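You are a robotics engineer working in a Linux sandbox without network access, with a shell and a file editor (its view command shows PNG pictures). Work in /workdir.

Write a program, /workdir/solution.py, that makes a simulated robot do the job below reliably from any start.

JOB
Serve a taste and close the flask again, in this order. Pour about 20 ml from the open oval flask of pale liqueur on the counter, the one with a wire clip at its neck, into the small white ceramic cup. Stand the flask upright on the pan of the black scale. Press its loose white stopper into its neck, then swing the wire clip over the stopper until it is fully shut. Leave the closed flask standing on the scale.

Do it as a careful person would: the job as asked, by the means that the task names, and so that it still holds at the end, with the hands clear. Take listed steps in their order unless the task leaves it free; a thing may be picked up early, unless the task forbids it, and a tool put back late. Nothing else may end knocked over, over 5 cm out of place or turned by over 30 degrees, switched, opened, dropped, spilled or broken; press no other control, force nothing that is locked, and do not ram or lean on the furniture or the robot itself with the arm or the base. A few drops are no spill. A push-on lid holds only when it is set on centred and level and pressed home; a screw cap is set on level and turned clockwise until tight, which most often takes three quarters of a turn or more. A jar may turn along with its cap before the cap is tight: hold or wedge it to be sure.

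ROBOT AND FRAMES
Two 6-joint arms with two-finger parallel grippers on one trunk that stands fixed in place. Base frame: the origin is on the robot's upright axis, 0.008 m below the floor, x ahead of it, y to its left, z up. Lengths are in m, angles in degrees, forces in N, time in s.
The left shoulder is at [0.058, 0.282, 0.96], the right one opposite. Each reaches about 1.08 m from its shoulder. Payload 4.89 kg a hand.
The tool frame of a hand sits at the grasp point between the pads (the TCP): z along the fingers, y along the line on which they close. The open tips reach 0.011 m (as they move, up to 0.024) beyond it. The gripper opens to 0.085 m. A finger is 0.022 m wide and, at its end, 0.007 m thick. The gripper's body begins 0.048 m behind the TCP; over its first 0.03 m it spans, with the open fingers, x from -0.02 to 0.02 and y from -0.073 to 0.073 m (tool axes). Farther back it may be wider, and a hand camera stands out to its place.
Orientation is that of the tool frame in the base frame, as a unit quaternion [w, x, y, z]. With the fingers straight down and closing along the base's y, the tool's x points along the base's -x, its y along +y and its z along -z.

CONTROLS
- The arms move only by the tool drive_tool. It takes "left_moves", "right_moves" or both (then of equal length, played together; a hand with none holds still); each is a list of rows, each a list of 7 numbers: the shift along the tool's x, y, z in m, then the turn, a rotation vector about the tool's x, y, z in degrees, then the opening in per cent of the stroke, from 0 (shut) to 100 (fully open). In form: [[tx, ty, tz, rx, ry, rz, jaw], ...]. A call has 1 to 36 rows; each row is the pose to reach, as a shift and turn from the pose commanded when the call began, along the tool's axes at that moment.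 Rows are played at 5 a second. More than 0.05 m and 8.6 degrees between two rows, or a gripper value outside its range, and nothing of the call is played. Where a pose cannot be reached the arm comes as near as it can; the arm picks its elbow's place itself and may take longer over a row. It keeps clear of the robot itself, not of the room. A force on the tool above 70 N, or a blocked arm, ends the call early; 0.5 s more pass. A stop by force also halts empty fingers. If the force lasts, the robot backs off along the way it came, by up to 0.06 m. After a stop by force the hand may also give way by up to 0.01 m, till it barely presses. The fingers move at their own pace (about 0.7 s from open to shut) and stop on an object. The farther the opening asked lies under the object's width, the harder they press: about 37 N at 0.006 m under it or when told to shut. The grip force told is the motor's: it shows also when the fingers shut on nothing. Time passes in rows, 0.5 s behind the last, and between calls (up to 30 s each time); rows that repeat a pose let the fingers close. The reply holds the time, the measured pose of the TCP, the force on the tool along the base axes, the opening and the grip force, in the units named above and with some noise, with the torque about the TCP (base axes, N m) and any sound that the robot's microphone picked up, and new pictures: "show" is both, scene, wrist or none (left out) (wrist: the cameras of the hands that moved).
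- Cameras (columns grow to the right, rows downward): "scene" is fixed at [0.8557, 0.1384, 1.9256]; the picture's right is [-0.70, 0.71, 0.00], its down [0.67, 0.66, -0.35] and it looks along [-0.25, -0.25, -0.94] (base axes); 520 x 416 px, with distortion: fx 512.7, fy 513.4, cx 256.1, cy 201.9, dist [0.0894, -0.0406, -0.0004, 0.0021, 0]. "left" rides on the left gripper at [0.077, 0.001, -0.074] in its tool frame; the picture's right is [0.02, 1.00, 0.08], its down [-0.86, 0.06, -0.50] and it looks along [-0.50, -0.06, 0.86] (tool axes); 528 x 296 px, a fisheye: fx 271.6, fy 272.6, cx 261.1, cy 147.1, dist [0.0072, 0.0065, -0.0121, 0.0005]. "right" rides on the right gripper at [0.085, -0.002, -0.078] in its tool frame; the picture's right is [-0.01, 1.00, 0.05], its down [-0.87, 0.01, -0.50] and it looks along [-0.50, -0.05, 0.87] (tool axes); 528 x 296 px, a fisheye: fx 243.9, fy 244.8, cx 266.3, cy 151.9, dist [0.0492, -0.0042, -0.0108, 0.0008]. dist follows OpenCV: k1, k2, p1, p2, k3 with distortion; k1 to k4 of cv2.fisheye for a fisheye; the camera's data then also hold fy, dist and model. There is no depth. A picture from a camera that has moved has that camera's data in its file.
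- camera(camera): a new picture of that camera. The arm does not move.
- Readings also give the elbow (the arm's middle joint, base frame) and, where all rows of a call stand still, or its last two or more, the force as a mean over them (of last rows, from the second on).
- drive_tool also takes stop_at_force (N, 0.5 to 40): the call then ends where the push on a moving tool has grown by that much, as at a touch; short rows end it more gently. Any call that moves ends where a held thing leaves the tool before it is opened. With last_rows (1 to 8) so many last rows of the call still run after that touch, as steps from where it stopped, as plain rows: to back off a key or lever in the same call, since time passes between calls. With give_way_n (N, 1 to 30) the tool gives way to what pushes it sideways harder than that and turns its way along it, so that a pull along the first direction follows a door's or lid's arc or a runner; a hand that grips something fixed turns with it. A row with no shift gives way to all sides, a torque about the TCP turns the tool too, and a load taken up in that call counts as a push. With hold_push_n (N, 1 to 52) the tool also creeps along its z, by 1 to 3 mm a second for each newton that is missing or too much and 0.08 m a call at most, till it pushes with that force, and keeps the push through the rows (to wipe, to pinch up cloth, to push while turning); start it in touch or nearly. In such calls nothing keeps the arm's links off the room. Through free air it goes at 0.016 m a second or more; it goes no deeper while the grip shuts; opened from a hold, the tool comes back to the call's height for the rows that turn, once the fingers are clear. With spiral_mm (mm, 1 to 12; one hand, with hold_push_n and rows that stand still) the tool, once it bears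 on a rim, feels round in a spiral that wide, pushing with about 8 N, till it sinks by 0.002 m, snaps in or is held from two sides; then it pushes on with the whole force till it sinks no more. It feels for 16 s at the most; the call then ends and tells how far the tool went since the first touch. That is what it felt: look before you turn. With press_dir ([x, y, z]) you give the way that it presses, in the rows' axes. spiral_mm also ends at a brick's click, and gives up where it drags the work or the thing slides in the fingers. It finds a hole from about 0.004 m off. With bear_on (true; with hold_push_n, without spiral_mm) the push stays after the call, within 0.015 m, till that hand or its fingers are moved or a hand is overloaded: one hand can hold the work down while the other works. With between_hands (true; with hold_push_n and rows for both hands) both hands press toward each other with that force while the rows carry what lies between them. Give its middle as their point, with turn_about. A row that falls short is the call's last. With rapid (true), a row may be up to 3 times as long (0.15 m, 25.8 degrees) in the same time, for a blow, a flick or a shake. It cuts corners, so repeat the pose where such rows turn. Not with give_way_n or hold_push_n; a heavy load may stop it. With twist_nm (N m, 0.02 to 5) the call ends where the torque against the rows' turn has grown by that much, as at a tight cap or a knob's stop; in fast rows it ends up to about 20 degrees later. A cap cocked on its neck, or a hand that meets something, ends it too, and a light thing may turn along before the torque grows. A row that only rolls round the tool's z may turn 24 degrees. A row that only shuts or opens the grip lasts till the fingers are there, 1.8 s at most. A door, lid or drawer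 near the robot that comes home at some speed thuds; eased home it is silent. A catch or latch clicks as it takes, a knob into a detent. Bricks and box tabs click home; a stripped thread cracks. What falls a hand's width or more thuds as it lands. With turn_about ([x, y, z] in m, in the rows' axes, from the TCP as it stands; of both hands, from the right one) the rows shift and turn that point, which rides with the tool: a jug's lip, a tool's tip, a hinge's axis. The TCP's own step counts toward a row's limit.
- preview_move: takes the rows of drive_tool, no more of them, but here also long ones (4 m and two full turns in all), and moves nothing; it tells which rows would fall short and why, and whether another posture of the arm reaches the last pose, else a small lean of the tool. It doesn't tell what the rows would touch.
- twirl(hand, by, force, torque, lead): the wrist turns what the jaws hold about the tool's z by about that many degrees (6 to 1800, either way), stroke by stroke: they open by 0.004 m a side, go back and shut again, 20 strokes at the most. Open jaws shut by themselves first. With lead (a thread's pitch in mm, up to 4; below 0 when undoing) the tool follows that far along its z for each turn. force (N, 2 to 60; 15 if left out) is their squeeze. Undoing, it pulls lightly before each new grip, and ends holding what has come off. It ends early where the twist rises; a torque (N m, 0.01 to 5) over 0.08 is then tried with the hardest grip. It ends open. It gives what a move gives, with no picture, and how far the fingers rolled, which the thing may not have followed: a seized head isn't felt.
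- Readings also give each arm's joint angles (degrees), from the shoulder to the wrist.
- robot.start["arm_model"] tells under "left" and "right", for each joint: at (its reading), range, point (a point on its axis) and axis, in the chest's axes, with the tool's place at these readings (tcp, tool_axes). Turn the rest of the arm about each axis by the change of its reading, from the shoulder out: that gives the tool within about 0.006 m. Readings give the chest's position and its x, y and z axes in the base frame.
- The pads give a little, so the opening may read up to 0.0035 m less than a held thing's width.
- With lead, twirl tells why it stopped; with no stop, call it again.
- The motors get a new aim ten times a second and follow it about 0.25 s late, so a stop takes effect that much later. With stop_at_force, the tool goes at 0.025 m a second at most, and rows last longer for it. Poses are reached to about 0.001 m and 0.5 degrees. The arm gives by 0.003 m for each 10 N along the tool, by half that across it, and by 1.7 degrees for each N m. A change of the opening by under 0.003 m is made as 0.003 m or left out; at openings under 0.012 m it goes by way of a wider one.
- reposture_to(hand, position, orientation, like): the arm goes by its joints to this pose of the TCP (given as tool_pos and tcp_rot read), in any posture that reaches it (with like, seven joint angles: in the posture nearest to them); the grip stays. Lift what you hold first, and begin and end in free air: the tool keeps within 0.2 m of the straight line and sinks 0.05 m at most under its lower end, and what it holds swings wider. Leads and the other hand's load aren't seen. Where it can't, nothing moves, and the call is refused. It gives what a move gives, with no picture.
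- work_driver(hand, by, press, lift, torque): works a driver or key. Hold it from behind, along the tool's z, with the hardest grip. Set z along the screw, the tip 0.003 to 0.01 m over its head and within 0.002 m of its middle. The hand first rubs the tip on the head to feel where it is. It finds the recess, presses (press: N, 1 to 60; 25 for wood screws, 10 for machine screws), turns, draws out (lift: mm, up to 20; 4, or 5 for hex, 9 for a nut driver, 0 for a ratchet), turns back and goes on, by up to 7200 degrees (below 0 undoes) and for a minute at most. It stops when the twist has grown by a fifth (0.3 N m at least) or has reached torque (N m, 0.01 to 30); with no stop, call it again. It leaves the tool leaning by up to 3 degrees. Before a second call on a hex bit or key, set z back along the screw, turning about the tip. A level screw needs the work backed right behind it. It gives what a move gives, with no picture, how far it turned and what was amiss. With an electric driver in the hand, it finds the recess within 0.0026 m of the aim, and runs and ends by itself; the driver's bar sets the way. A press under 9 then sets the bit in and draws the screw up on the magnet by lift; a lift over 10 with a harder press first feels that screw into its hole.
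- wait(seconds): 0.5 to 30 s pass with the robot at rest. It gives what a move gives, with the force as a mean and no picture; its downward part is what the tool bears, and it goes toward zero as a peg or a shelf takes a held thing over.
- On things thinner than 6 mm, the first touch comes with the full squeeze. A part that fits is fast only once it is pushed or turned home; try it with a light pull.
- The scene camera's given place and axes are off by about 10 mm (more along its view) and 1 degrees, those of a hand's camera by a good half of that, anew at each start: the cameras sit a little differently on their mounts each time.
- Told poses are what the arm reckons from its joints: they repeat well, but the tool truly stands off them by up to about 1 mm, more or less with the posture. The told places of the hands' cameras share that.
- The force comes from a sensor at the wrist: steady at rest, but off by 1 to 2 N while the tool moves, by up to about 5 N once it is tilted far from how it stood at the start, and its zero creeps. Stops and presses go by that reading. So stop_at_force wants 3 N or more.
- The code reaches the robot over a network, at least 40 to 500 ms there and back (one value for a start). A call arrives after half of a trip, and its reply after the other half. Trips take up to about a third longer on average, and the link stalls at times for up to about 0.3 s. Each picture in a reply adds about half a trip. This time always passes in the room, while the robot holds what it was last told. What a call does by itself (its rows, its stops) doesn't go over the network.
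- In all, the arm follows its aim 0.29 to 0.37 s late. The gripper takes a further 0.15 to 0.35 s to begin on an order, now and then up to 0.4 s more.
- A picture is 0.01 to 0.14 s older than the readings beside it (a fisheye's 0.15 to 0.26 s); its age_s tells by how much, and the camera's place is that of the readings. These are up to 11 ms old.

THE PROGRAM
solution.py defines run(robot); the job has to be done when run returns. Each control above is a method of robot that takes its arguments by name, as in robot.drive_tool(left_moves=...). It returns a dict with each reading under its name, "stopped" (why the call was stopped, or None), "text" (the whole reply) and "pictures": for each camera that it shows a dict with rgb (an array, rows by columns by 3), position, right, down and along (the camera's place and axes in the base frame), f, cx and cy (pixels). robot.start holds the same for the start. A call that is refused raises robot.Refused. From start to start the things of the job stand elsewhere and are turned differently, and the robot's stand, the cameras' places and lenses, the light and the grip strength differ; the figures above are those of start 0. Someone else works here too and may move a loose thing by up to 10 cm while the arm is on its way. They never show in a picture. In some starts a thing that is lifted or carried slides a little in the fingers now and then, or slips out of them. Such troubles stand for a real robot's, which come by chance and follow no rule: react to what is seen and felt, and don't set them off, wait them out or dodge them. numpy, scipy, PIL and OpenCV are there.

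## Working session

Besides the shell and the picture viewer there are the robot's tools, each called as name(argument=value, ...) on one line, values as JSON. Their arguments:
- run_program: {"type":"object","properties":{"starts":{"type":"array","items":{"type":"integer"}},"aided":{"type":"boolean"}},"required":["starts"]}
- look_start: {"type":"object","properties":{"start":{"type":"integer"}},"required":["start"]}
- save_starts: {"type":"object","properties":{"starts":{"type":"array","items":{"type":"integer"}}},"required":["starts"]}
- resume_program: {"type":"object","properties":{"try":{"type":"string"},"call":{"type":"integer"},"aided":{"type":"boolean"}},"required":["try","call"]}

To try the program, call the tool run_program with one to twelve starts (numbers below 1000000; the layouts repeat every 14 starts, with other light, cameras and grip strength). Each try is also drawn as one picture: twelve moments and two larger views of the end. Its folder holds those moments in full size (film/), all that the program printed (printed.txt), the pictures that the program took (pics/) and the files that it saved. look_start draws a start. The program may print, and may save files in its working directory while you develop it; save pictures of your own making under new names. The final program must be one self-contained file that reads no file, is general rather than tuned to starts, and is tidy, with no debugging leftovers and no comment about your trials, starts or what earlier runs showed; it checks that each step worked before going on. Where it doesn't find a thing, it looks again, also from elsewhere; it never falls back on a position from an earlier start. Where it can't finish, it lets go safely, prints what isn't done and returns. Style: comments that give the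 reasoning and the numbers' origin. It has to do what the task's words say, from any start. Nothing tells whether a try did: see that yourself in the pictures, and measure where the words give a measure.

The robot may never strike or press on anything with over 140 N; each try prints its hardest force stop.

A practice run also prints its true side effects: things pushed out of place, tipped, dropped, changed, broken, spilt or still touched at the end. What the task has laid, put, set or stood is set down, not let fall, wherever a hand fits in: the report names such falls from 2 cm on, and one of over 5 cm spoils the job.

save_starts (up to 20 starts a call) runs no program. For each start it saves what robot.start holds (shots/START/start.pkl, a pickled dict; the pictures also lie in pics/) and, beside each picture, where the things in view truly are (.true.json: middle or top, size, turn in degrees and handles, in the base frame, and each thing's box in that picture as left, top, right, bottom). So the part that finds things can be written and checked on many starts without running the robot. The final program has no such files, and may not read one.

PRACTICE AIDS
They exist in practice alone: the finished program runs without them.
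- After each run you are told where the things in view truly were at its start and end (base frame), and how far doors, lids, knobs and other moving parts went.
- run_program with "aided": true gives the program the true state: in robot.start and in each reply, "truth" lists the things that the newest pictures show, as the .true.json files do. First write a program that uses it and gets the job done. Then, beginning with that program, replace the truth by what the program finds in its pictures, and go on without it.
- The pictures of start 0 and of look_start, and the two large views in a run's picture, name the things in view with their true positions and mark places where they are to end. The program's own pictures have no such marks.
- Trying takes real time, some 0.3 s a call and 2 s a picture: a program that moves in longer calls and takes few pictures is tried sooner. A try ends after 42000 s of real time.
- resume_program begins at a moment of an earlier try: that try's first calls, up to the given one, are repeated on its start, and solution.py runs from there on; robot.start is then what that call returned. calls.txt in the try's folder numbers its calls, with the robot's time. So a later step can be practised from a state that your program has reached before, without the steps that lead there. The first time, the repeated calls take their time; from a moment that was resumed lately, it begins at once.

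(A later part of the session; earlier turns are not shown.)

```bash
cd /workdir; sed -n 1,400p src/70_job.py
```

```text
# ------------------------------------------------------------------------------------- the job

TASTE = 20.0                                     # ml
ENOUGH = TASTE - 0.6                             # one more dip would add about 2 ml
TRIES = 8                                        # for each step


class Job:
    """The steps. Each one checks its result; after a Trouble and recover() it can begin again."""

    def __init__(self, robot):
        self.room = Room(robot)
        self.left, self.right = self.room.arms
        self.grip = None                         # on the flask, while it is carried
        self.stopper = None                      # in the tool frame, while it is carried
        self.bearer = self.right                 # the hand that carries it
        self.poured = 0.0                        # ml, as last read
        self.last_dip = 0.0                      # the tilt at which pouring left off
        self.taken = {}                          # by arm: what it carries, as that stood before

    @staticmethod
    def clasp(arm, width, name, openings=(0.0,)):
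        """Shut the fingers on a thing, to the first of these openings at which they press on it."""
        for opening in openings:
            arm.grip(width + 0.009)              # the last bit from near by, so as not to knock it
            too_wide = arm.grip(opening) - width
            if -0.005 < too_wide < 0.003 and arm.read("grip_force") > 3:     # the pads give 3.5 mm
                return
        arm.grip(width + 0.02)
        raise Trouble(f"the fingers didn't get hold of the {name}")

    # ---- the flask

    def hold_flask_for(self, purpose):
        """Get the flask into a grip for which `purpose` has a plan, and return that plan."""
        for _ in range(3):
            if not self.grip:
                self.lift_flask(choose_grip(self.room, purpose))
            now = (self.room, self.grip, self.grip.arm.pose)
            merit, plan = purpose(*now)
            if merit:
                return plan
            merit, rest = plan_rest(purpose, *now)
            self.set_flask_down(rest if merit else self.taken[self.grip.arm].pose)
        raise Trouble("the flask can't be gripped as needed")

    def lift_flask(self, grip):
        room, arm = self.room, grip.arm
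        arm.grip(GRIP_OPENING)
        room.travel(arm, approach(holding(grip, room.things["flask"].pose), 1), grip.flipped)
        for share in (0.55, 0):
            room.confirm("flask", room.looks(arm))
            arm.move(approach(holding(grip, room.things["flask"].pose), share))
        self.clasp(arm, grip.width, "flask")
        self.grip, self.taken[arm] = grip, room.things.pop("flask")
        arm.load = grip.flask.spheres()
        arm.nudge(UP * LIFT)
        self.inspect_grip()
        if apart(grip.flask.pose, self.grip.flask.pose)[0] > 0.03:       # the pads are off its flat
            self.lower_flask(self.taken[arm].pose)
            raise Trouble("the flask slid too far in the fingers")

    def track_flask(self, views, height):
        """Note how the flask now sits between the pads, along which it can slide and turn; most
        of all its axis at this height. Returns by how much it has turned."""
        tool = self.grip.arm.pose
        thought = self.grip.flask.at(tool @ self.grip.flask.pose)
        closing = np.abs(self.grip.flask.pose[1, :3]).round()           # along the flask's axes
        spans = (*(0.008 * (1 - closing)), *(8 * closing), 0)
        downhill, guesses = -thought.pose[2, :3] * (1 - closing), []
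        for slide, turn in itertools.product(np.arange(-1, 5) * 0.012, range(-24, 25, 12)):
            guess = thought.changed([*(slide * downhill), *(turn * closing), 0])
            guess = fit(guess, views, spans, rounds=(1,))
            # Most often it hasn't moved. A wrong guess has about half the proof of a right one.
            guesses.append((guess.proof * (0.85 if slide or turn else 1), guess))
        seen = fit(best_of(guesses), views, spans)
        if not seen.shows:
            raise Trouble("the flask can't be seen in the fingers")
        turn = apart(thought.pose, seen.pose)[1]
        if turn < 4:                             # glass and liqueur show two outlines, 3 mm apart
            slide = seen.spot(UP * height) - thought.spot(UP * height)
            seen, turn = thought.at(shifted(thought.pose, slide)), 0.0
        self.grip = self.grip._replace(flask=seen.at(np.linalg.inv(tool) @ seen.pose))
        self.grip.arm.load = self.grip.flask.spheres()
        return turn

    def inspect_grip(self):
        """Look at the upright flask with the other hand, to know where its foot is."""
        room, arm = self.room, self.grip.arm
        views = room.look_round(room.other(arm), apply(arm.pose, self.grip.flask.spot(UP * 0.1)), 2)
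        self.track_flask(views, 0)
        return views

    def set_flask_down(self, pose):
        room, arm = self.room, self.grip.arm
        room.travel(room.other(arm), room.other(arm).home)
        room.travel(arm, lifted(self.grip, pose))
        room.confirm("scale", self.inspect_grip())
        self.lower_flask(pose)

    def lower_flask(self, pose):
        room, arm, tool = self.room, self.grip.arm, holding(self.grip, pose)
        # Down till the surface has taken over the flask's weight of 3 N, at last at 5 mm a second.
        heights = [*np.arange(arm.pose[2, 3] - tool[2, 3], 0.012, -0.003),
                   *np.arange(0.012, -0.015, -0.001)]
        arm.move(shifted(tool, UP * heights[0]), SLOW)
        if not arm.follow([shifted(tool, UP * height) for height in heights], stop_at_force=4):
            arm.nudge(UP * LIFT)
            raise Trouble("the flask met no surface to stand on")
        arm.grip(arm.gap + 0.006)                # it settles on its foot, still caged
        arm.grip(GRIP_OPENING)
        room.things["flask"], self.grip, arm.load = self.grip.flask.at(pose), None, NOTHING
        arm.move(approach(arm.pose, 1))
        room.confirm("flask", room.looks(arm))
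        room.travel(arm, arm.home)

    # ---- pouring

    def pour(self):
        if self.poured > ENOUGH:
            return
        room = self.room
        pour, lookout = self.hold_flask_for(plan_pour)
        arm, watcher = self.grip.arm, room.other(self.grip.arm)
        room.travel(watcher, watcher.home)
        room.travel(arm, pour_start(room, self.grip, pour))
        watcher.grip(STROKE)
        room.travel(watcher, lookout.pose, lookout.flipped)
        room.confirm("cup", room.looks(watcher))
        self.poured = 0.0                        # after a trouble, the cup is read afresh
        self.read_cup(room.look(watcher))
        self.fill_cup(pour, watcher)
        self.read_cup(room.look(watcher))
        if self.poured < TASTE - 2:
            raise Trouble(f"the cup holds only about {self.poured:.0f} ml")

    def read_cup(self, view):
        """Note how much the cup holds, and return how much it has gained."""
        cup = self.room.things["cup"]
        seen = fit(cup, [view], (0.004, 0.004, 0, 0, 0, 0, 0))
        # A cup that stands still seems to shift by up to 1 mm; each true mm would cost 2.5 ml.
        if not seen.shows or apart(cup.pose, seen.pose)[0] > 0.0015:
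            self.room.miss("cup")
        volume = millilitres(cup, view, placed(self.grip.arm.pose, self.grip.arm.load))
        if volume is None or volume < self.poured - 4:
            raise Trouble("the level in the cup can't be read")
        gained, self.poured = volume - self.poured, volume
        return gained

    def fill_cup(self, pour, watcher):
        """Dip the flask for a second at a time, and read the level when it has settled.

        A steady dribble would spatter past the cup, and could only be stopped as fast as the
        network allows. As measured, a dip of d degrees past the first drop gives d * d / 4 ml,
        and each 20 ml that are gone put the first drop off by a degree."""
        room, arm = self.room, self.grip.arm

        def tipped(tilt):
            return pour_pose(room, self.grip, pour, tilt)

        dip, aim = max(FIRST_TILT + 6, self.last_dip - 4), tipped(FIRST_TILT)
        arm.move(aim)
        try:
            for _ in range(45):
                views = room.looks(watcher)
                gained = self.read_cup(views[0])
                if self.poured > ENOUGH or dip > LAST_TILT:
                    break
                dip += 2 * (dip < 74 and not self.poured)                # far from the first drop
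                gained = max(gained, 1.0)                                # less may not show
                wanted = np.clip(0.3 * (TASTE - self.poured), 1.6, 4)
                dip += gained / 20 + 2 * (math.sqrt(wanted) - math.sqrt(gained))
                dip -= min(self.track_flask(views, FLASK_HEIGHT), 2)     # it may tip more now
                rows = straight(aim, tipped(dip - 6), SLOW)
                rows += [tipped(dip - less) for less in (4, 2, 0, 0, 0, 2, 4, 6)]
                # Ripples make a pool look up to 2 ml fuller for about four seconds.
                arm.follow(rows + rows[-1:] * (24 if self.poured else 7), aim)
                aim, self.last_dip = rows[-1], dip
        finally:
            # The lip stays over the cup till the last drop is in.
            arm.move(tipped(min(dip - 24, FIRST_TILT)), SLOW)
            arm.move(pour_start(room, self.grip, pour))

    # ---- onto the scale

    def stand(self):
        """Stand the flask where it can be closed on the pan, unless it stands there already."""
        room = self.room
        if self.grip or not self.on_pan() or Closing(room, room.things["flask"]).margin(room) <= 0:
            self.set_flask_down(self.hold_flask_for(plan_stand))

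    def on_pan(self):
        x, y, z = np.abs(step_between(self.room.pan, self.room.things["flask"].pose)[0])
        return max(x, y) < 0.052 and z < 0.008   # the pan's half, less the foot's

    @contextmanager
    def flask_held(self, height, width):
        """Hold the standing flask with the left hand, or it would tip under the right one's push.

        Gives the poses for closing it, and the right hand's picture from which they are taken."""
        room, arm = self.room, self.left
        self.face_flask(height)
        room.confirm("flask", room.looks(*room.arms))
        flask = room.things["flask"]
        arm.move(Closing(room, flask).hold(height))
        self.clasp(arm, width * flask.size, "flask")
        try:
            view = room.look(self.right, behind=arm)
            flask = fit(flask, [view], (0.004, 0.004, 0, 0, 0, 4, 0))    # the grip may shift it
            if not flask.shows:
                raise Trouble("the flask's neck can't be seen")
            yield Closing(room, flask), view
        finally:
            arm.grip(arm.gap + 0.005)            # it settles on its foot, still caged
            arm.grip(HOLD_OPENING)
            arm.move(backed(arm.pose, 0.08))

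    def face_flask(self, height):
        """Bring the open left hand before the flask, and the right one's camera above it."""
        closing = Closing(self.room, self.room.things["flask"])
        self.room.travel(self.right, closing.overlook(), flipped=False)
        if self.left.opening != HOLD_OPENING:
            self.left.grip(HOLD_OPENING)
        self.room.travel(self.left, backed(closing.hold(height), 0.08), flipped=True)

    # ---- the stopper

    def take_stopper(self):
        """See how the stopper rests, and take it."""
        room, known = self.room, self.room.things["stopper"]
        room.travel(self.left, self.left.home)
        views = room.look_round(self.right, known.spheres()[0, :3], 3, closely=True)
        if len(views) < 4:
            views += room.look_round(self.left, known.spheres()[0, :3], 3, closely=True)
        seen = lie_of(known, views)
        if not seen.shows:
            room.miss("stopper")
        room.things["stopper"] = seen
        arm, room.things["stopper"], grasp = plan_stopper(room)
        arm.grip(STOPPER_OPENING)
        room.travel(arm, backed(room.things["stopper"].pose @ grasp, 0.07), flipped=False)
        for back in (0.03, 0):
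            room.confirm("stopper", room.looks(arm))
            arm.move(backed(room.things["stopper"].pose @ grasp, back), SLOW, stop_at_force=5)
        self.clasp(arm, 2 * STOPPER_RADIUS, "stopper")
        seen = self.taken[arm] = room.things.pop("stopper")
        head = seen.pose @ make_pose(seen.shape.spheres[0, :3], Y * seen.shape.angle)
        self.stopper = Thing(STOPPER, np.linalg.inv(arm.pose) @ backed(head, HEAD_MIDDLE))
        self.bearer, arm.load = arm, self.stopper.spheres()
        arm.move(backed(arm.pose, 0.07), SLOW)

    def lay_stopper(self):
        room, arm = self.room, self.bearer
        place, pose = plan_laying(room, arm, self.stopper)
        room.travel(room.other(arm), room.other(arm).home)
        room.travel(arm, shifted(pose, UP * 0.025))
        arm.move(shifted(pose, UP * -0.002), CREEP, stop_at_force=3)
        arm.grip(STOPPER_OPENING)
        room.things["stopper"] = Thing(STOPPER, make_pose(place))
        self.stopper, arm.load = None, NOTHING
        arm.move(backed(pose, 0.07), SLOW)

    def hold_stopper_upright(self):
        for _ in range(6):                       # from its top onto its side, then onto its plug
            if not self.stopper:
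                self.take_stopper()
            if self.bearer is self.right and self.taken[self.right].shape is STOPPER:
                return
            self.lay_stopper()
        raise Trouble("the stopper doesn't stay upright")

    def plug(self):
        room, arm = self.room, self.right
        self.stand()
        self.hold_stopper_upright()
        with self.flask_held(BODY_HOLD, FLASK_THICKNESS) as (closing, view):
            seen = fit(self.stopper.at(arm.pose @ self.stopper.pose), [view],
                       (0.008, 0, 0.012, 0, 0, 0, 0))                    # it may have slid
            if seen.shows:
                self.stopper = seen.at(np.linalg.inv(arm.pose) @ seen.pose)
            snapped = self.press_stopper(closing.seat(self.stopper.pose))
            if snapped:
                arm.grip(STOPPER_OPENING)
                self.stopper, arm.load = None, NOTHING
                room.things["flask"].shape = flask_shape(plugged=True)
            arm.nudge(UP * 0.03)
        if not snapped:
            self.lay_stopper()                   # it may sit askew in the fingers by now
            raise Trouble("the stopper didn't snap in")

    def press_stopper(self, seat):
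        arm, snaps = self.right, self.right.times_heard("snap")
        arm.move(shifted(seat, UP * 0.02), SLOW)
        arm.move(shifted(seat, UP * 0.002), CREEP, stop_at_force=3)
        # The spiral finds the mouth, but doesn't push on a plug that has dropped straight into it.
        for force, feeling in itertools.product((20, 45), ({"spiral_mm": 4}, {})):
            arm.drive([arm.row()] * 8, hold_push_n=force, press_dir=(-seat[2, :3]).tolist(),
                      **feeling)
            if arm.times_heard("snap") > snaps:  # most often at about 10 N
                return True
        return False

    # ---- the clip

    def clip_angle(self):
        """Look at the plugged flask with both hands, and note how it and its clip stand."""
        room = self.room
        self.face_flask(BODY_HOLD)
        flask = with_clip(room.things["flask"], [room.look(arm) for arm in room.arms])
        if not flask.shows:
            room.miss("flask")
        room.things["flask"] = flask
        return flask.shape.angle

    def swing_clip(self, closing, angle):
        """Pinch the clip by its corners and lead it up its arc till it bears on the stopper."""
        arm, width = self.right, CLIP_WIDTH * closing.flask.size
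        arm.grip(width + 0.012)
        above = closing.pinch(angle)
        above[2, 3] = arm.pose[2, 3]
        arm.move(above)
        arm.move(closing.pinch(angle), SLOW, stop_at_force=5)
        free = arm.force()
        # Lightly, since the wires have to turn between the pads.
        self.clasp(arm, width, "clip", width - np.array([0.0027, 0.0036, 0.0045]))
        limit = 12                               # their friction alone holds it back with 2 to 12 N
        try:
            while angle > -10:                   # the arms bend, so it lags by a degree per newton
                turn = 8 if angle > 22 else 4
                step = (closing.pinch(angle - turn) - closing.pinch(angle))[:3, 3]
                push = arm.read("force") - free
                against = -push @ unit(step)
                if angle > 22:
                    limit = max(limit, against + 4)
                if against > limit or np.linalg.norm(push) > 25:
                    break
                arm.nudge(step + 0.00025 * (push + unit(step) * against))    # yield across the arc
                angle -= turn
            arm.nudge(0.0005 * push)             # or the flask would spring back as the pads part
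        finally:
            arm.grip(width + 0.012)
            arm.nudge(UP * 0.04)

    def press_clip(self, closing):
        """Press the clip over the stopper till it clicks, which takes up to 50 N. The left hand
        holds against that right under the stopper. Both arms bend, so both advance."""
        left, right, way = self.left, self.right, closing.shutting
        right.grip(FORK_GAP)
        right.move(shifted(closing.fork(-0.02), UP * 0.03))
        right.move(closing.fork(-0.02), SLOW, stop_at_force=5)
        free, untwisted, clicks = right.force(), right.read("ft_torque"), right.times_heard("click")
        right.move(closing.fork(-0.003), CREEP, stop_at_force=3)
        at_touch = right.pose - left.pose

        def advance(step):
            """Move both hands towards each other, and return the force between them."""
            # The right hand turns with the torque, or one finger would bear it all and twist the
            # flask. The left one turns against its wrist's bending, of 0.2 degrees a mm.
            moves = {right: (step * way, 2.5 * UP * (right.read("ft_torque") - untwisted)),
                     left: (-step * way, 200 * step * np.cross(way, UP))}
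            rows = {f"{arm.side}_moves": [arm.row(*np.array(move) @ arm.pose[:3, :3])] * 2
                    for arm, move in moves.items()}
            right.note(self.room.robot.drive_tool(**rows))
            return (free - right.read("force")) @ way

        for _ in range(40):                      # each step adds about 3.5 N
            if right.times_heard("click") > clicks or advance(0.0015) > 60:
                break
            if (right.pose - left.pose - at_touch)[:3, 3] @ way > 0.012:     # it clicks within 5 mm
                self.room.things["flask"].size *= 0.99       # the bar was 2 mm lower than thought
                break
        for _ in range(13):
            if advance(-0.003) < 4:
                break
        right.nudge(-way * 0.008)
        right.nudge(UP * 0.04)
        return right.times_heard("click") > clicks

    def shut_clip(self):
        self.stand()
        angle = self.clip_angle()
        if angle > CLIP_UP:
            with self.flask_held(BODY_HOLD, FLASK_THICKNESS) as (closing, _):
                self.swing_clip(closing, angle)
            angle = self.clip_angle()
        if angle > CLIP_UP:
            raise Trouble("the clip didn't come all the way up")
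        # Short of its catch it rests at 5.6 degrees; the pictures tell its angle to about 2.
        if angle <= 2 and self.right.times_heard("click"):       # a weak catch takes in the swing
            return
        with self.flask_held(LIP_HOLD, 2 * LIP_RADIUS) as (closing, _):
            clicked = self.press_clip(closing)
        if self.clip_angle() > 8 or not clicked:
            raise Trouble("the clip didn't click shut")

    # ---- between the steps

    def finish(self):
```

```bash
cd /workdir; sed -n '400,$p' src/70_job.py; cat dev/build.sh; cat dev/x_fork3.py; cat dev/x_full.py
```

```text
    def finish(self):
        """With the hands clear, see that the closed flask still stands on the pan."""
        if not self.on_pan():
            self.stand()
        self.face_flask(BODY_HOLD)
        self.room.confirm("flask", self.room.looks(*self.room.arms))
        for arm in (self.right, self.left):
            self.room.travel(arm, arm.home)

    def recover(self):
        """Note what has slipped out, take the hands home unless they carry the flask, and look
        for whatever is missing."""
        room = self.room
        for arm in (self.right, self.left):
            if len(arm.load) and arm.grip(0) < 0.012:
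                thing = self.taken[arm]
                print(f"The {thing.shape.name} has slipped out of the fingers.")
                below = make_pose((*arm.pose[:2, 3], room.counter))
                room.things[thing.shape.name] = thing.at(below)
                room.missing.add(thing.shape.name)
                arm.load = NOTHING
                if thing.shape.name == "stopper":
                    self.stopper = None
                else:
                    self.grip = None
        free = [arm for arm in (self.right, self.left) if not (self.grip and self.grip.arm is arm)]
        for arm in free:
            room.withdraw(arm)
        room.find_missing(free)

    def let_go(self):
        """Set down what is still carried, and take the hands clear."""
        if self.grip:
            pose = self.taken[self.grip.arm].pose
            self.room.travel(self.grip.arm, lifted(self.grip, pose))
            self.lower_flask(pose)
        if self.stopper:
            self.lay_stopper()
        for arm in (self.right, self.left):
            self.room.withdraw(arm)


def succeeds(robot, action):
    try:
        action()
    except (Trouble, robot.Refused) as trouble:
        print(f"Trouble: {trouble}.")
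        return False
    return True


def run(robot):
    job = Job(robot)
    steps = [("finding the things", job.room.survey), ("pouring the taste", job.pour),
             ("standing the flask on the scale", job.stand), ("pressing the stopper in", job.plug),
             ("shutting the clip", job.shut_clip), ("leaving the closed flask", job.finish)]
    for number, (_, step) in enumerate(steps):
        for _ in range(TRIES):
            if succeeds(robot, step):
                break
            succeeds(robot, job.recover)
        else:
            succeeds(robot, job.let_go)
            print("Not done: " + ", ".join(name for name, _ in steps[number:]) + ".")
            return
    print(f"Done: the cup holds about {job.poured:.0f} ml, and the closed flask is on the scale.")
#!/bin/sh
cd /workdir
if [ -z "$1" ]; then cat src/*.py > solution.py; else cat src/*.py dev/rec.py "$@" > solution.py; fi
python -m py_compile solution.py && wc -l solution.py
python dev/lint.py
def _body(robot):
    D,S,K,CASES,FMAX=eval(open('/tmp/cfg').read())
    job=Job(robot); _restore(job,D,S); room=job.room; left,right=room.arms
    F=[f for f in _pk.load(open(f'/workdir/{D}/fits.pkl','rb')) if f[0]=='flask_held' and K in f[1]][0]
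    left.opening=0.0; L0=left.pose
    def mv(p,*a,**k):
        try: right.move(p,*a,**k)
        except Trouble: right.move(p,*a,**k)
    for n,(gap,dx,dz,dyaw,gain,lat) in enumerate(CASES):
        fl=_unT(F[4]); fl.pose=fl.pose@make_pose((dx/1000,0,dz/1000),UP*dyaw)
        closing=Closing(room,fl); way=closing.shutting; side=np.cross(way,UP)
        if n==0: right.move(shifted(closing.fork(-0.02), UP * 0.03))
        mv(closing.fork(-0.02),SLOW); right.grip(0.04); right.grip(gap/1000*fl.size)
        free=right.force(); tq0=right.read('ft_torque'); y0=robot.truth[_FL]['yaw']
        mv(closing.fork(-0.003),(0.002,1),stop_at_force=3)
        out=[]; tot=0; touch=(right.pose-left.pose)[:3,3]@way
        def advance(step,fb):
            push=right.read('force')-free; tw=(right.read('ft_torque')-tq0)[2]
            moves={right:[step*way+fb*lat*1e-3*(push@side)*side,UP*tw*gain*fb],left:[-step*way,200*step*side]}
            right.note(robot.drive_tool(**{f'{a.side}_moves':[a.row(*np.array(m)@a.pose[:3,:3])]*2 for a,m in moves.items()}))
            push=right.read('force')-free
            return -push@way,push@side,push[2],(right.read('ft_torque')-tq0)[2],tw*gain*fb
        for k in range(26):
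            f,s,z,t,tu=advance(0.0015,1); tot+=tu
            if k%3==2 or f>FMAX: out.append('%.0f,%.0f,%.0f t%.2f c%s'%(f,s,z,t,robot.truth['wire clip']['now']))
            if f>FMAX or right.times_heard('click'): break
            if (right.pose-left.pose)[:3,3]@way-touch>0.009: out.append('too far'); break
        print((gap,dx,dz,dyaw,gain,lat),' | '.join(out),'turn %.1f gap %.1f adv %.1f flyaw %d'%(tot,right.gap*1000,((right.pose-left.pose)[:3,3]@way-touch)*1000,robot.truth[_FL]['yaw']-y0),'CLICK %.0f'%f if right.times_heard('click') else '')
        for k in range(13):
            if advance(-0.003,0)[0]<4: break
        if right.times_heard('click'): break
        mv(shifted(right.pose,-way*0.01),SLOW); left.move(L0,SLOW)
def run(robot): _main(robot,_body)
_run=run
def run(robot): _main(robot,_run)
```

```bash
cd /workdir; cat dev/rec.py; ls; ls tries 2>/dev/null | tail -20; cat /tmp/cfg; cat /tmp/w88.py; cat dev/t_fake.py
```

```text
# ---- dev harness
import pickle as _pk, inspect as _ins
np.set_printoptions(precision=4, suppress=True, linewidth=170)
class _Rec:
    def __init__(s, robot):
        s._r = robot; s.start = robot.start; s.Refused = robot.Refused; s.log = [('start', {}, dict(robot.start), [])]; s.truth = {}
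        s._t(robot.start)
    def _t(s, r):
        for th in r.get('truth') or []: s.truth[th['name']] = th
    def __getattr__(s, name):
        f = getattr(s._r, name)
        def call(**kw):
            r = f(**kw); s._t(r)
            fr = _ins.currentframe(); st = []
            while fr: st.append(fr.f_code.co_name); fr = fr.f_back
            s.log.append((name, kw, r, [x for x in st[1:] if x!='g'][:8]))
            if r.get('heard') or (r.get('stopped') and 'stop_at_force' not in kw): _dbg(len(s.log)-1,'EVENT',st[3:5],r.get('heard'),(r.get('stopped') or '')[:150])
            return r
        return call
    def save(s): _pk.dump(s.log, open('log.pkl', 'wb'))
import traceback, os
_FL,_CU,_ST='large clip top flask','ceramic tasting cup','bottle stopper'
def _err(robot,thing):
    nm={'flask':_FL,'cup':_CU,'stopper':_ST,'scale':'kitchen scale'}.get(thing.shape.name); t=robot.truth.get(nm)
    if not t: return ''
    c=thing.spot(UP*t['size'][2]/2); tilt=math.degrees(math.acos(min(1,thing.pose[2,2])))
    return 'err %s tilt %.1f/%s'%(np.round((c-t['centre'])*1000,1),tilt,t['tilt'])+(' yaw %.1f'%((yaw_of(thing.pose[:,0])-t['yaw']+180)%360-180) if nm==_FL and tilt<30 else '')
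def _T(t): return t and (t.shape.__dict__,t.pose,t.size)
def _unT(t):
    if not t: return t
    if isinstance(t[0],str): return Thing(SIGNS[t[0]].shape,*t[1:])
    if t[0]['name']=='stopper': return Thing([s for s in (STOPPER,*TIPPED_STOPPERS) if s.angle==t[0].get('angle',0)][0],*t[1:])
    if t[0]['name']=='flask' and len(t[0]['bodies'])==1: return Thing(FLASK,*t[1:])
    if t[0]['name']!='flask': return Thing(SIGNS[t[0]['name']].shape,*t[1:])
    s=Shape.__new__(Shape); s.__dict__.update(t[0]); return Thing(s,*t[1:])
def _state(job):
    r=job.room
    return dict(cams={k:c.__dict__ for k,c in r.cameras.items()},room={k:getattr(r,k) for k in('mounts','counter','pan_on_scale','clutter','missing','ground')},things={k:_T(t) for k,t in r.things.items()},
        taken={k.side:_T(t) for k,t in job.taken.items()},stopper=_T(job.stopper),grip=job.grip and (job.grip.arm.side,job.grip.flipped,_T(job.grip.flask),job.grip.width),arms=[(a.opening,a.load) for a in r.arms])
def _restore(job,d,k):
    S=_pk.load(open(f'/workdir/{d}/state{k}.pkl','rb')); r=job.room
    for k,c in r.cameras.items(): c.__dict__.update(S['cams'][k])
    r.__dict__.update(S['room']); r.things={k:_unT(t) for k,t in S['things'].items()}; job.taken={getattr(r,k,r.right):_unT(t) for k,t in S['taken'].items()}; job.stopper=_unT(S['stopper'])
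    if S['grip']: job.grip=Grip(getattr(r,S['grip'][0]),S['grip'][1],_unT(S['grip'][2]),(S['grip']+(0.0335,))[3])
    for a,(o,l) in zip(r.arms,S['arms']): a.opening,a.load=o,l
    _pk.dump((S['cams'],r.counter),open('cal.pkl','wb'))
    r.left.force()
_LOG=[]; _FITS=[]
def _dbg(*a): _LOG.append(' '.join(str(x) for x in a))
def _hook(robot):
    def wrap(cls,name,after=None,before=None):
        if not hasattr(cls,name): return
        f=getattr(cls,name)
        def g(self,*a,**k):
            if before: before(self,*a)
            try: r=f(self,*a,**k)
            except Exception as e:
                if not getattr(e,'seen',0): _dbg(len(robot.log)-1,name,'RAISED',repr(e))
                e.seen=1; raise
            if after: after(self,r,*a)
            return r
        setattr(cls,name,g)
    n=lambda:len(robot.log)-1
    wrap(Room,'look',lambda s,r,*a:setattr(r,'k',n()))
    f0=fit
    def fit2(thing,views,spans,*a,**k):
        r=f0(thing,views,spans,*a,**k); who=_ins.currentframe().f_back.f_code.co_name
        if who in('confirm','track_flask','flask_held','plug','read_cup') and 'rounds' not in k:
            _FITS.append((who,[v.k for v in views],_T(thing),spans,_T(r),r.support))
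            if who!='read_cup': _dbg(n(),who,thing.shape.name,'sup %.2f'%r.support,'moved %.1f %.1f'%tuple(np.multiply(apart(thing.pose,r.pose),(1000,1))),_err(robot,r))
        return r
    globals()['fit']=fit2
    wrap(Room,'find',lambda s,r,name,*a:_dbg(n(),'find',name,r and 'sup %.2f size %.3f '%(s.things[name].support,s.things[name].size)+_err(robot,s.things[name])))
    wrap(Job,'clip_angle',lambda s,r,*a:_dbg(n(),'clip',r,robot.truth.get('wire clip',{}).get('now'),'sup %.2f'%s.room.things['flask'].support,_err(robot,s.room.things['flask'])))
    wrap(Job,'read_cup',lambda s,r,*a:_dbg(n(),'cup %.1f'%s.poured,'tilt %.1f'%math.degrees(math.acos(min(1,(s.grip.arm.pose@s.grip.flask.pose)[2,2])))))
    l0=lie_of
    def lie2(s,views):
        r=l0(s,views); t=robot.truth.get(_ST,{}); _dbg(n(),'lie',r.shape.angle,'yaw %.0f'%yaw_of(r.pose[:,0]),'sup %.2f'%r.support,'true',t.get('tilt'),t.get('centre'),np.round(r.pose[:3,3],3)); _FITS.append(('lie',[v.k for v in views],_T(s),None,_T(r),r.support)); return r
    globals()['lie_of']=lie2
    c0=calibrate
    def cal2(views,cams):
        h=c0(views,cams); _pk.dump(({k:c.__dict__ for k,c in zip(('left','right','scene'),cams)},h),open('cal.pkl','wb')); return h
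    globals()['calibrate']=cal2
    for st in('pour','stand','plug','shut_clip','fill_cup','recover','finish'):
        wrap(Job,st,before=lambda s,*a,st=st:(_dbg(n(),'STEP',st),_pk.dump(_state(s),open(f'state{n()}.pkl','wb'))))
def _main(robot,body):
    robot=_Rec(robot); _hook(robot)
    try: body(robot)
    except Exception: print(traceback.format_exc()[-700:])
    finally: robot.save(); open('debug.txt','w').write('\n'.join(_LOG)+'\n'); _pk.dump(_FITS,open('fits.pkl','wb'))
__pycache__
dev
pics
runs
shots
solution.py
src
src_bak2
src_bak3
src_bak4
src_bak5
start0
('runs/032_start58',364,412,[(18,-3,5,0,2,0),(18,3,5,0,2,0),(4,0,5,0,2,0),(4,0,3.5,0,2,0),(20,0,8,0,2,0),(20,0,9,0,2,0),(20,0,10,0,2,0)],27)
import sys; sys.path.insert(0,'dev')
from load import *
import load
exec(open('dev/rec.py').read(),load.__dict__)
d='runs/045_start88'; log=pickle.load(open(d+'/log.pkl','rb'))
class R:
    def __init__(s,k):
        s.start={}
        for l in log[:k+1]: s.start.update(l[2])
    def wait(s,**k): return {}
os.chdir('/tmp')
job=Job(R(225)); load._restore(job,d,225); room=job.room; fl=room.things['flask']
print({k:(np.round(t.pose[:3,3],3),round(yaw_of(t.pose[:,0]))) for k,t in room.things.items()})
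for dx,dy,dyaw in((0,0,0),(0,0,2),(0,0,-2),(0,0.003,0),(0,-0.003,0),(0.003,0,0),(-0.003,0,0)):
    p=shifted(fl.pose,(dx,dy,0))@make_pose(rotation=UP*dyaw)
    print(dx,dy,dyaw,[(g.arm.side[0],g.flipped,round(grip_margin(room,g,p),4),round(plan_stand(room,g,lifted(g,p))[0],4)) for g in flask_grips(room,fl) if grip_margin(room,g,p)])
for g in flask_grips(room,fl):
    if g.arm.side=='left':
        ms=sorted([(round(grip_margin(room,g,make_pose(pl,UP*y)),4),round(grip_margin(room,flask_grips(room,fl)[12],make_pose(pl,UP*y)),4),np.round(pl[:2],2).tolist(),y) for pl in room.ground for y in range(0,360,20)],key=lambda r:-r[0]*r[1])[:4]
        if ms[0][0]*ms[0][1]: print(g.flipped,ms)
"""Kinematic dry run of the whole job. usage: t_fake.py first last [jitter]"""
import sys; sys.path.insert(0,'dev')
import load; from load import *
import traceback
def rooms():
    if not os.path.exists('/tmp/rooms.pkl'):
        from t_plan import make_room
        R={}
        for n in range(14):
            r=make_room(n)
            R[n]=dict(start={k:v for k,v in r.left.readings.items() if k not in('pictures','truth')},counter=r.counter,things={k:(t.pose,t.size) for k,t in r.things.items()},pan=r.pan_on_scale,clutter=r.clutter,mounts=r.mounts)
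        pickle.dump(R,open('/tmp/rooms.pkl','wb'))
    return pickle.load(open('/tmp/rooms.pkl','rb'))
class Fake:
    class Refused(Exception): pass
    def __init__(s,start): s.start=dict(start); s.rows=0; s.calls=0; s.jump=0
    def put(s,arm,pose,flipped):
        j=arm.solve(pose,flipped)
        if j is None or (j<JOINT_LOW).any() or (j>JOINT_HIGH).any():
            print('   !! unreachable',arm.side,j,[f.name for f in traceback.extract_stack()][-8:-3]); return
        s.jump=max(s.jump,np.abs(j-arm.joints).max())
        arm.readings.update({arm.side+'_tool_pos':pose[:3,3],arm.side+'_tcp_rot':np.roll(Rotation.from_matrix(pose[:3,:3]).as_quat(),1),arm.side+'_joint angles':np.insert(j,2,0)})
    def drive_tool(s,**k):
        s.calls+=1; out=dict(stopped=None,heard='snap click')
        for arm in s.room.arms:
            rows=k.get(arm.side+'_moves')
            if not rows: continue
            assert len(rows)<=36
            p0=last=arm.pose; s.rows+=len(rows)
            for r in rows:
                p=p0@make_pose(r[:3],r[3:6]); d,a=apart(last,p); last=p
                assert d<0.05 and a<8.6,(d,a)
                s.put(arm,p,arm.flipped)
            arm.readings[arm.side+'_finger_gap']=max(rows[-1][6]/100*STROKE,s.width)
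        if k.get('stop_at_force')==4: out['stopped']='touch'
        return out
    def reposture_to(s,hand,position,orientation,like):
        p=make_pose(position); p[:3,:3]=Rotation.from_quat(np.roll(orientation,-1)).as_matrix(); j=s.jump; s.put(getattr(s.room,hand),p,like[5]<0); s.jump=j; s.rows+=25; return dict(stopped=None)
    def wait(s,seconds): return {'left_mean force':[0,0,0],'right_mean force':[0,0,0]}
def _fit(t,*a,**k): t=t.at(t.pose); t.support=t.proof=1.0; return t
load.fit=load.lie_of=_fit
Room.look=lambda s,arm=None,behind=None: SimpleNamespace(place=(arm.pose@s.mounts[arm.side])[:3,3] if arm else np.array([.86,.14,1.93]))
Job.track_flask=lambda s,*a:0
def one(n,jit):
    R=rooms()[n%14]; rb=Fake(R['start']); rb.width=0; job=Job(rb); room=rb.room=job.room; rng=np.random.default_rng(n)
    room.counter,room.pan_on_scale,room.clutter,room.mounts=R['counter'],R['pan'],R['clutter'],R['mounts']
    room.things={k:Thing(SIGNS[k].shape,*v) for k,v in R['things'].items()}; what=''
    pairs = itertools.combinations([thing.pose[:2, 3] for thing in room.things.values()], 2)
    room.ground = {(*np.round((a + (b - a) * share + (behind, 0)) / 0.02) * 0.02, room.counter) for a, b in pairs for share in (0, 0.33, 0.67, 1) for behind in (0.01, 0.08)}
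    if jit:
        name=['flask','cup','stopper','flask'][n//14%4]
        while 1:
            d=heading(rng.uniform(0,360))*rng.uniform(0.04,0.1); t=room.things[name]; t2=t.at(shifted(t.pose,d)@make_pose(rotation=UP*rng.uniform(-jit,jit)))
            if gap_between(t2.spheres(),np.vstack([room.obstacles(name),room.clutter]))>0.015: break
        room.things[name]=t2; what='%s %s'%(name,np.round(d[:2],2))
    for a in room.arms: rb.put(a,a.home,False)
    rb.jump=0; vol=[-48]; ang=[85,5,0,0,0]; notes=[]
    def rc(v): vol[0]=min(20,vol[0]+4); job.poured=max(0,vol[0]); return 4*(vol[0]>0)
    job.read_cup=rc
    def ca(): job.face_flask(BODY_HOLD); a=ang.pop(0); room.things['flask'].shape=flask_shape(True,a); return a
    job.clip_angle=ca
    def clasp(arm,width,name,opening=0): arm.grip(width); arm.opening=width; notes.append(arm.side[0]+name[0]+('n' if name=='flask' and width<.03 else ''))
    job.clasp=clasp; t0=time.time(); res='ok'
    try:
        for st in(job.pour,job.stand,job.plug,job.shut_clip,job.finish):
            try: st()
            except Trouble as e: rb.width=0.02; res='ok after(%s)'%e; job.recover(); rb.width=0; st()
    except Trouble as e: res='FAIL %s %s'%(e,[f.name for f in traceback.extract_tb(e.__traceback__)][1:])
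    print(n,what,res,' '.join(notes[:-5]),'rows',rb.rows,'jump %.0f'%rb.jump,'t %.0f'%(time.time()-t0),flush=True)
    return job
if __name__=='__main__':
    for n in range(int(sys.argv[1]),int(sys.argv[2])): one(n,float(sys.argv[3]) if len(sys.argv)>3 else 0)
```

```bash
cd /workdir; cat src/50_room.py
```

```text
# ------------------------------------------------------------------------ looking and travelling

# Poses (x, y, z, yaw, pitch) of the right hand for the first look round; the left mirrors them.
# They stay 0.1 m above the flask, and turn the hand widely, which the calibration needs.
SURVEY = [(0.58, -0.22, 1.17, 200, 108), (0.8, -0.27, 1.17, 250, 110), (0.64, 0.0, 1.17, 165, 100),
          (0.76, -0.1, 1.15, 90, 50), (0.62, -0.22, 1.15, 50, 35)]
ASIDE = (0.42, -0.38, 1.22, 180, 90)
AMPLE = 0.03                                     # a margin beyond which more is no better
Lookout = namedtuple("Lookout", "pose flipped eye margin")


class Room:
    """What is known of the counter and the things on it, and how a hand gets about there."""

    def __init__(self, robot):
        self.robot, readings = robot, {**robot.start, "sounds so far": ""}
        self.left, self.right = self.arms = [Arm(robot, s, readings) for s in ("left", "right")]
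        self.cameras = {"left": Camera((0.006, 0.6)), "right": Camera((0.006, 0.6)),
                        "scene": Camera((0.011, 1.0))}
        self.mounts = {}                         # each hand's camera in its tool frame
        self.counter = USUAL_HEIGHT
        self.things = {}                         # by name; what a hand carries is not among them
        self.missing = set()                     # names of those that have to be found anew
        self.pan_on_scale = np.eye(4)
        self.clutter = NOTHING
        self.ground = set()                      # places that are known to be on the counter

    def other(self, arm):
        return self.right if arm is self.left else self.left

    @property
    def pan(self):
        return self.things["scale"].pose @ self.pan_on_scale

    def look(self, arm=None, behind=None):
        """A new picture from this hand's camera, or from the scene camera. What shows the arms
        is left out of it, except for an arm that is known to be `behind` what matters."""
        name = arm.side if arm else "scene"
        picture = self.robot.camera(camera=name)["pictures"][name]
        bare = np.vstack([each.spheres(load=NOTHING) for each in self.arms if each is not behind])
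        return View(self.cameras[name], picture, bare)

    def looks(self, *arms):
        """Pictures from these hands' cameras and the scene's."""
        return [self.look(arm) for arm in (*arms, None)]

    def obstacles(self, *without):
        return np.vstack([thing.spheres() for name, thing in self.things.items()
                          if name not in without] + [NOTHING])

    def margins(self, arm, poses, flipped, obstacles, gap=None, load=None):
        """The room that each tool pose leaves, up to the first that is out of reach.

        5 degrees at a joint count as 1 cm."""
        for pose in poses:
            joints = arm.solve(pose, flipped)
            if arm.leeway(joints) <= 0:
                yield -1.0
                return
            spheres = arm.spheres(joints, gap, load)
            own = spheres[:len(spheres) - len(arm.load if load is None else load)]
            barred = np.abs(arm.barred - joints).max(axis=1).min(initial=90) < 15
            # What is known only roughly bars a place of work, but not a way.
            yield min(AMPLE, 0.002 * arm.leeway(joints), gap_between(spheres, obstacles),
                      (own[:, 2] - own[:, 3]).min() - self.counter,
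                      max(0.001, 0.005 + gap_between(spheres, self.clutter) - barred))

    def margin(self, *how):
        return min(self.margins(*how))

    def ways(self, arm, ends, flipped, obstacles, load):
        """Free ways between two tool poses, each as a merit and its rows: direct, over the top,
        and by way of home. A load goes calmly; the flask, with its many spheres, stays upright."""
        pace = CALM if len(load) else BRISK
        links = [straight] if len(load) > 1 else [straight, arm.swing]
        routes = [ends]
        for via, height in itertools.product(([], [arm.home]), (0.12, 0.18, 0.24, 0.31)):
            first, last = (shifted(end, UP * max(0, self.counter + height - end[2, 3]))
                           for end in ends)
            routes.append([ends[0], first, *via, last, ends[1]])
        for route, link in itertools.product(routes, links):
            rows = [pose for a, b in zip(route, route[1:]) for pose in link(a, b, pace)]
            margins = np.array(list(self.margins(arm, rows, flipped, obstacles, None, load)))
            # It may begin a little too near something. A row with half the room counts four times.
            if margins.min() > np.clip(margins[0] - 0.001, -0.015, 0):
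                yield -((AMPLE / margins.clip(0.001)) ** 2).sum(), rows

    def travel(self, arm, goal, flipped=None):
        """Move a hand through free air; its wrist changes posture only at home."""
        if flipped not in (None, arm.flipped):
            self.travel(arm, arm.home)
            arm.reposture(arm.home, flipped)
        if np.all(np.less(apart(arm.pose, goal), (0.003, 2))):
            return
        obstacles = np.vstack([self.obstacles(), self.other(arm).spheres()])
        rows = best_of(self.ways(arm, [arm.pose, goal], arm.flipped, obstacles, arm.load))
        if rows is None:
            raise Trouble(f"the {arm.side} hand finds no free way")
        arm.follow(rows + [goal])
        if apart(arm.pose, goal)[0] > 0.006:
            arm.barred = np.vstack([arm.barred, arm.solve(goal, arm.flipped)])
            raise Trouble(f"the {arm.side} hand fell short of its aim")

    def withdraw(self, arm):
        """Take a hand home from wherever a trouble left it, first backing it out along its
        fingers and then rising, since things near it may not be where they were."""
        others = np.vstack([self.obstacles(), self.other(arm).spheres()])
        for step in (-0.08 * arm.pose[:3, 2], 0.1 * UP, 0.1 * UP):
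            now, then = (gap_between(placed(make_pose(step * share), arm.spheres()), others)
                         for share in (0, 1))
            if arm.pose[2, 3] < self.counter + 0.27 and then > min(now, 0):
                arm.nudge(step, CALM)
        if arm.leeway(arm.solve(arm.pose, arm.flipped)) <= 0:    # no planned way begins at a limit
            arm.reposture(arm.home, arm.flipped)
        self.travel(arm, arm.home)

    def lookouts(self, arm, target, distance, elevations, obstacles, postures):
        """Free poses from which this hand's camera looks straight at the target."""
        for flipped, elevation, yaw, roll in itertools.product(
                postures, elevations, range(0, 360, 20), range(0, 360, 45)):
            eye = backed(tool_pose(target, yaw, elevation), distance)
            pose = eye @ make_pose(rotation=UP * roll) @ np.linalg.inv(self.mounts[arm.side])
            margin = self.margin(arm, [pose], flipped, obstacles)
            if margin > 0.012 and pose[0, 3] > AREA_X[0]:
                yield Lookout(pose, flipped, eye[:3, 3], margin)

    def look_round(self, arm, target, count, closely=False):
        """Pictures of the target from sides that differ as much as this hand can manage.

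        Unless it looks closely, the hand stays higher than the flask, wherever that may be."""
        distances, elevations, lowest = (((0.2, 0.26), (32, 48), 0.06) if closely
                                         else ((0.34, 0.44), (45, 65), 0.26))
        obstacles = np.vstack([self.obstacles(), self.other(arm).spheres()])
        choice = [lookout for distance in distances for lookout in self.lookouts(
            arm, target, distance, elevations, obstacles, [arm.flipped])
            if lookout.pose[2, 3] > self.counter + lowest and lookout.margin > 0.02]
        views = [self.look()]
        while choice and len(views) <= count:
            eyes = [unit(view.place - target) for view in views]
            merits = [cdist([unit(each.eye - target)], eyes).min() - 2 * math.dist(each.eye, target)
                      + unblocked(each.eye, target + 0.02 * unit(each.eye - target), obstacles)
                      - apart(arm.pose, each.pose)[1] / 400 for each in choice]
            with suppress(Trouble):              # any other lookout will do as well
                self.travel(arm, choice.pop(int(np.argmax(merits))).pose)
                views.append(self.look(arm))
        self.travel(arm, arm.home)
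        return views

    def survey(self):
        """Look at the counter from ten hand poses and the scene camera, and find everything."""
        def visit(arm, x, y, z, yaw, pitch):
            arm.move(tool_pose((x, y * arm.sign, z), yaw * arm.sign, pitch), BRISK)

        for arm in self.arms:
            visit(arm, *ASIDE)
        views = [self.look()]
        for arm in self.arms:
            for numbers in SURVEY:
                visit(arm, *numbers)
                views.append(self.look(arm))
            self.mounts[arm.side] = np.linalg.inv(arm.pose) @ views[-1].told
            arm.move(arm.home, BRISK)
        self.counter = calibrate(views, list(self.cameras.values()))
        self.mounts = {side: told @ self.cameras[side].error for side, told in self.mounts.items()}
        self.missing = {name for name in SIGNS if not self.find(name, views)}
        self.find_missing(self.arms)
        self.clutter = other_things(views, self.counter, self.things.values())
        # Between and just behind the places where things stand there surely is counter.
        pairs = itertools.combinations([thing.pose[:2, 3] for thing in self.things.values()], 2)
        self.ground = {(*np.round((a + (b - a) * share + (behind, 0)) / 0.02) * 0.02, self.counter)
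                       for a, b in pairs for share in (0, 0.33, 0.67, 1) for behind in (0.01, 0.08)}

    def find(self, name, views):
        """Search these pictures for a thing, on the counter and on the pan, and note it."""
        known = self.things.get(name, Thing(SIGNS[name].shape, np.eye(4)))
        heights = (0,) if name == "scale" else (0, SCALE_HEIGHT)
        shape = known.shape if name == "flask" else SIGNS[name].shape
        found = [search(shape, views, self.counter + height) for height in heights]
        thing = best_of((thing.support, thing) for thing in found if thing)
        if not thing:
            return False
        if name == "scale":
            self.pan_on_scale = np.linalg.inv(thing.pose) @ pan_of(thing, views)
        # With its clip up, the flask looks alike from both sides: take the lesser turn.
        if name == "flask" and shape.angle < CLIP_UP and apart(known.pose, thing.pose)[1] > 90:
            thing.pose = thing.pose @ make_pose(rotation=UP * 180)
        self.things[name] = thing
        return True

    def find_missing(self, arms):
        """Look for each missing thing from several sides, with one hand after the other."""
        for name in sorted(self.missing):
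            near = self.things[name].pose[:2, 3] if name in self.things else (np.mean(AREA_X), 0)
            views = []
            for height, arm in itertools.product((0.05, 0.12), arms):
                views += self.look_round(arm, np.array([*near, self.counter + height]), 4)
                if self.find(name, views):
                    self.missing.remove(name)
                    break
            else:
                raise Trouble(f"the {name} is not to be found")

    def miss(self, name):
        self.missing.add(name)
        raise Trouble(f"the {name} is not where it was")

    def confirm(self, name, views):
        """See in these pictures that nobody has moved a thing, and note its place more closely."""
        known, turns = self.things[name], len(SIGNS[name].yaws) > 1
        seen = fit(known, views, (0.008, 0.008, 0, 0, 0, 6 * turns, 0))
        if not seen.shows or apart(known.pose, seen.pose)[0] > 0.008:
            self.miss(name)
        self.things[name] = seen
```

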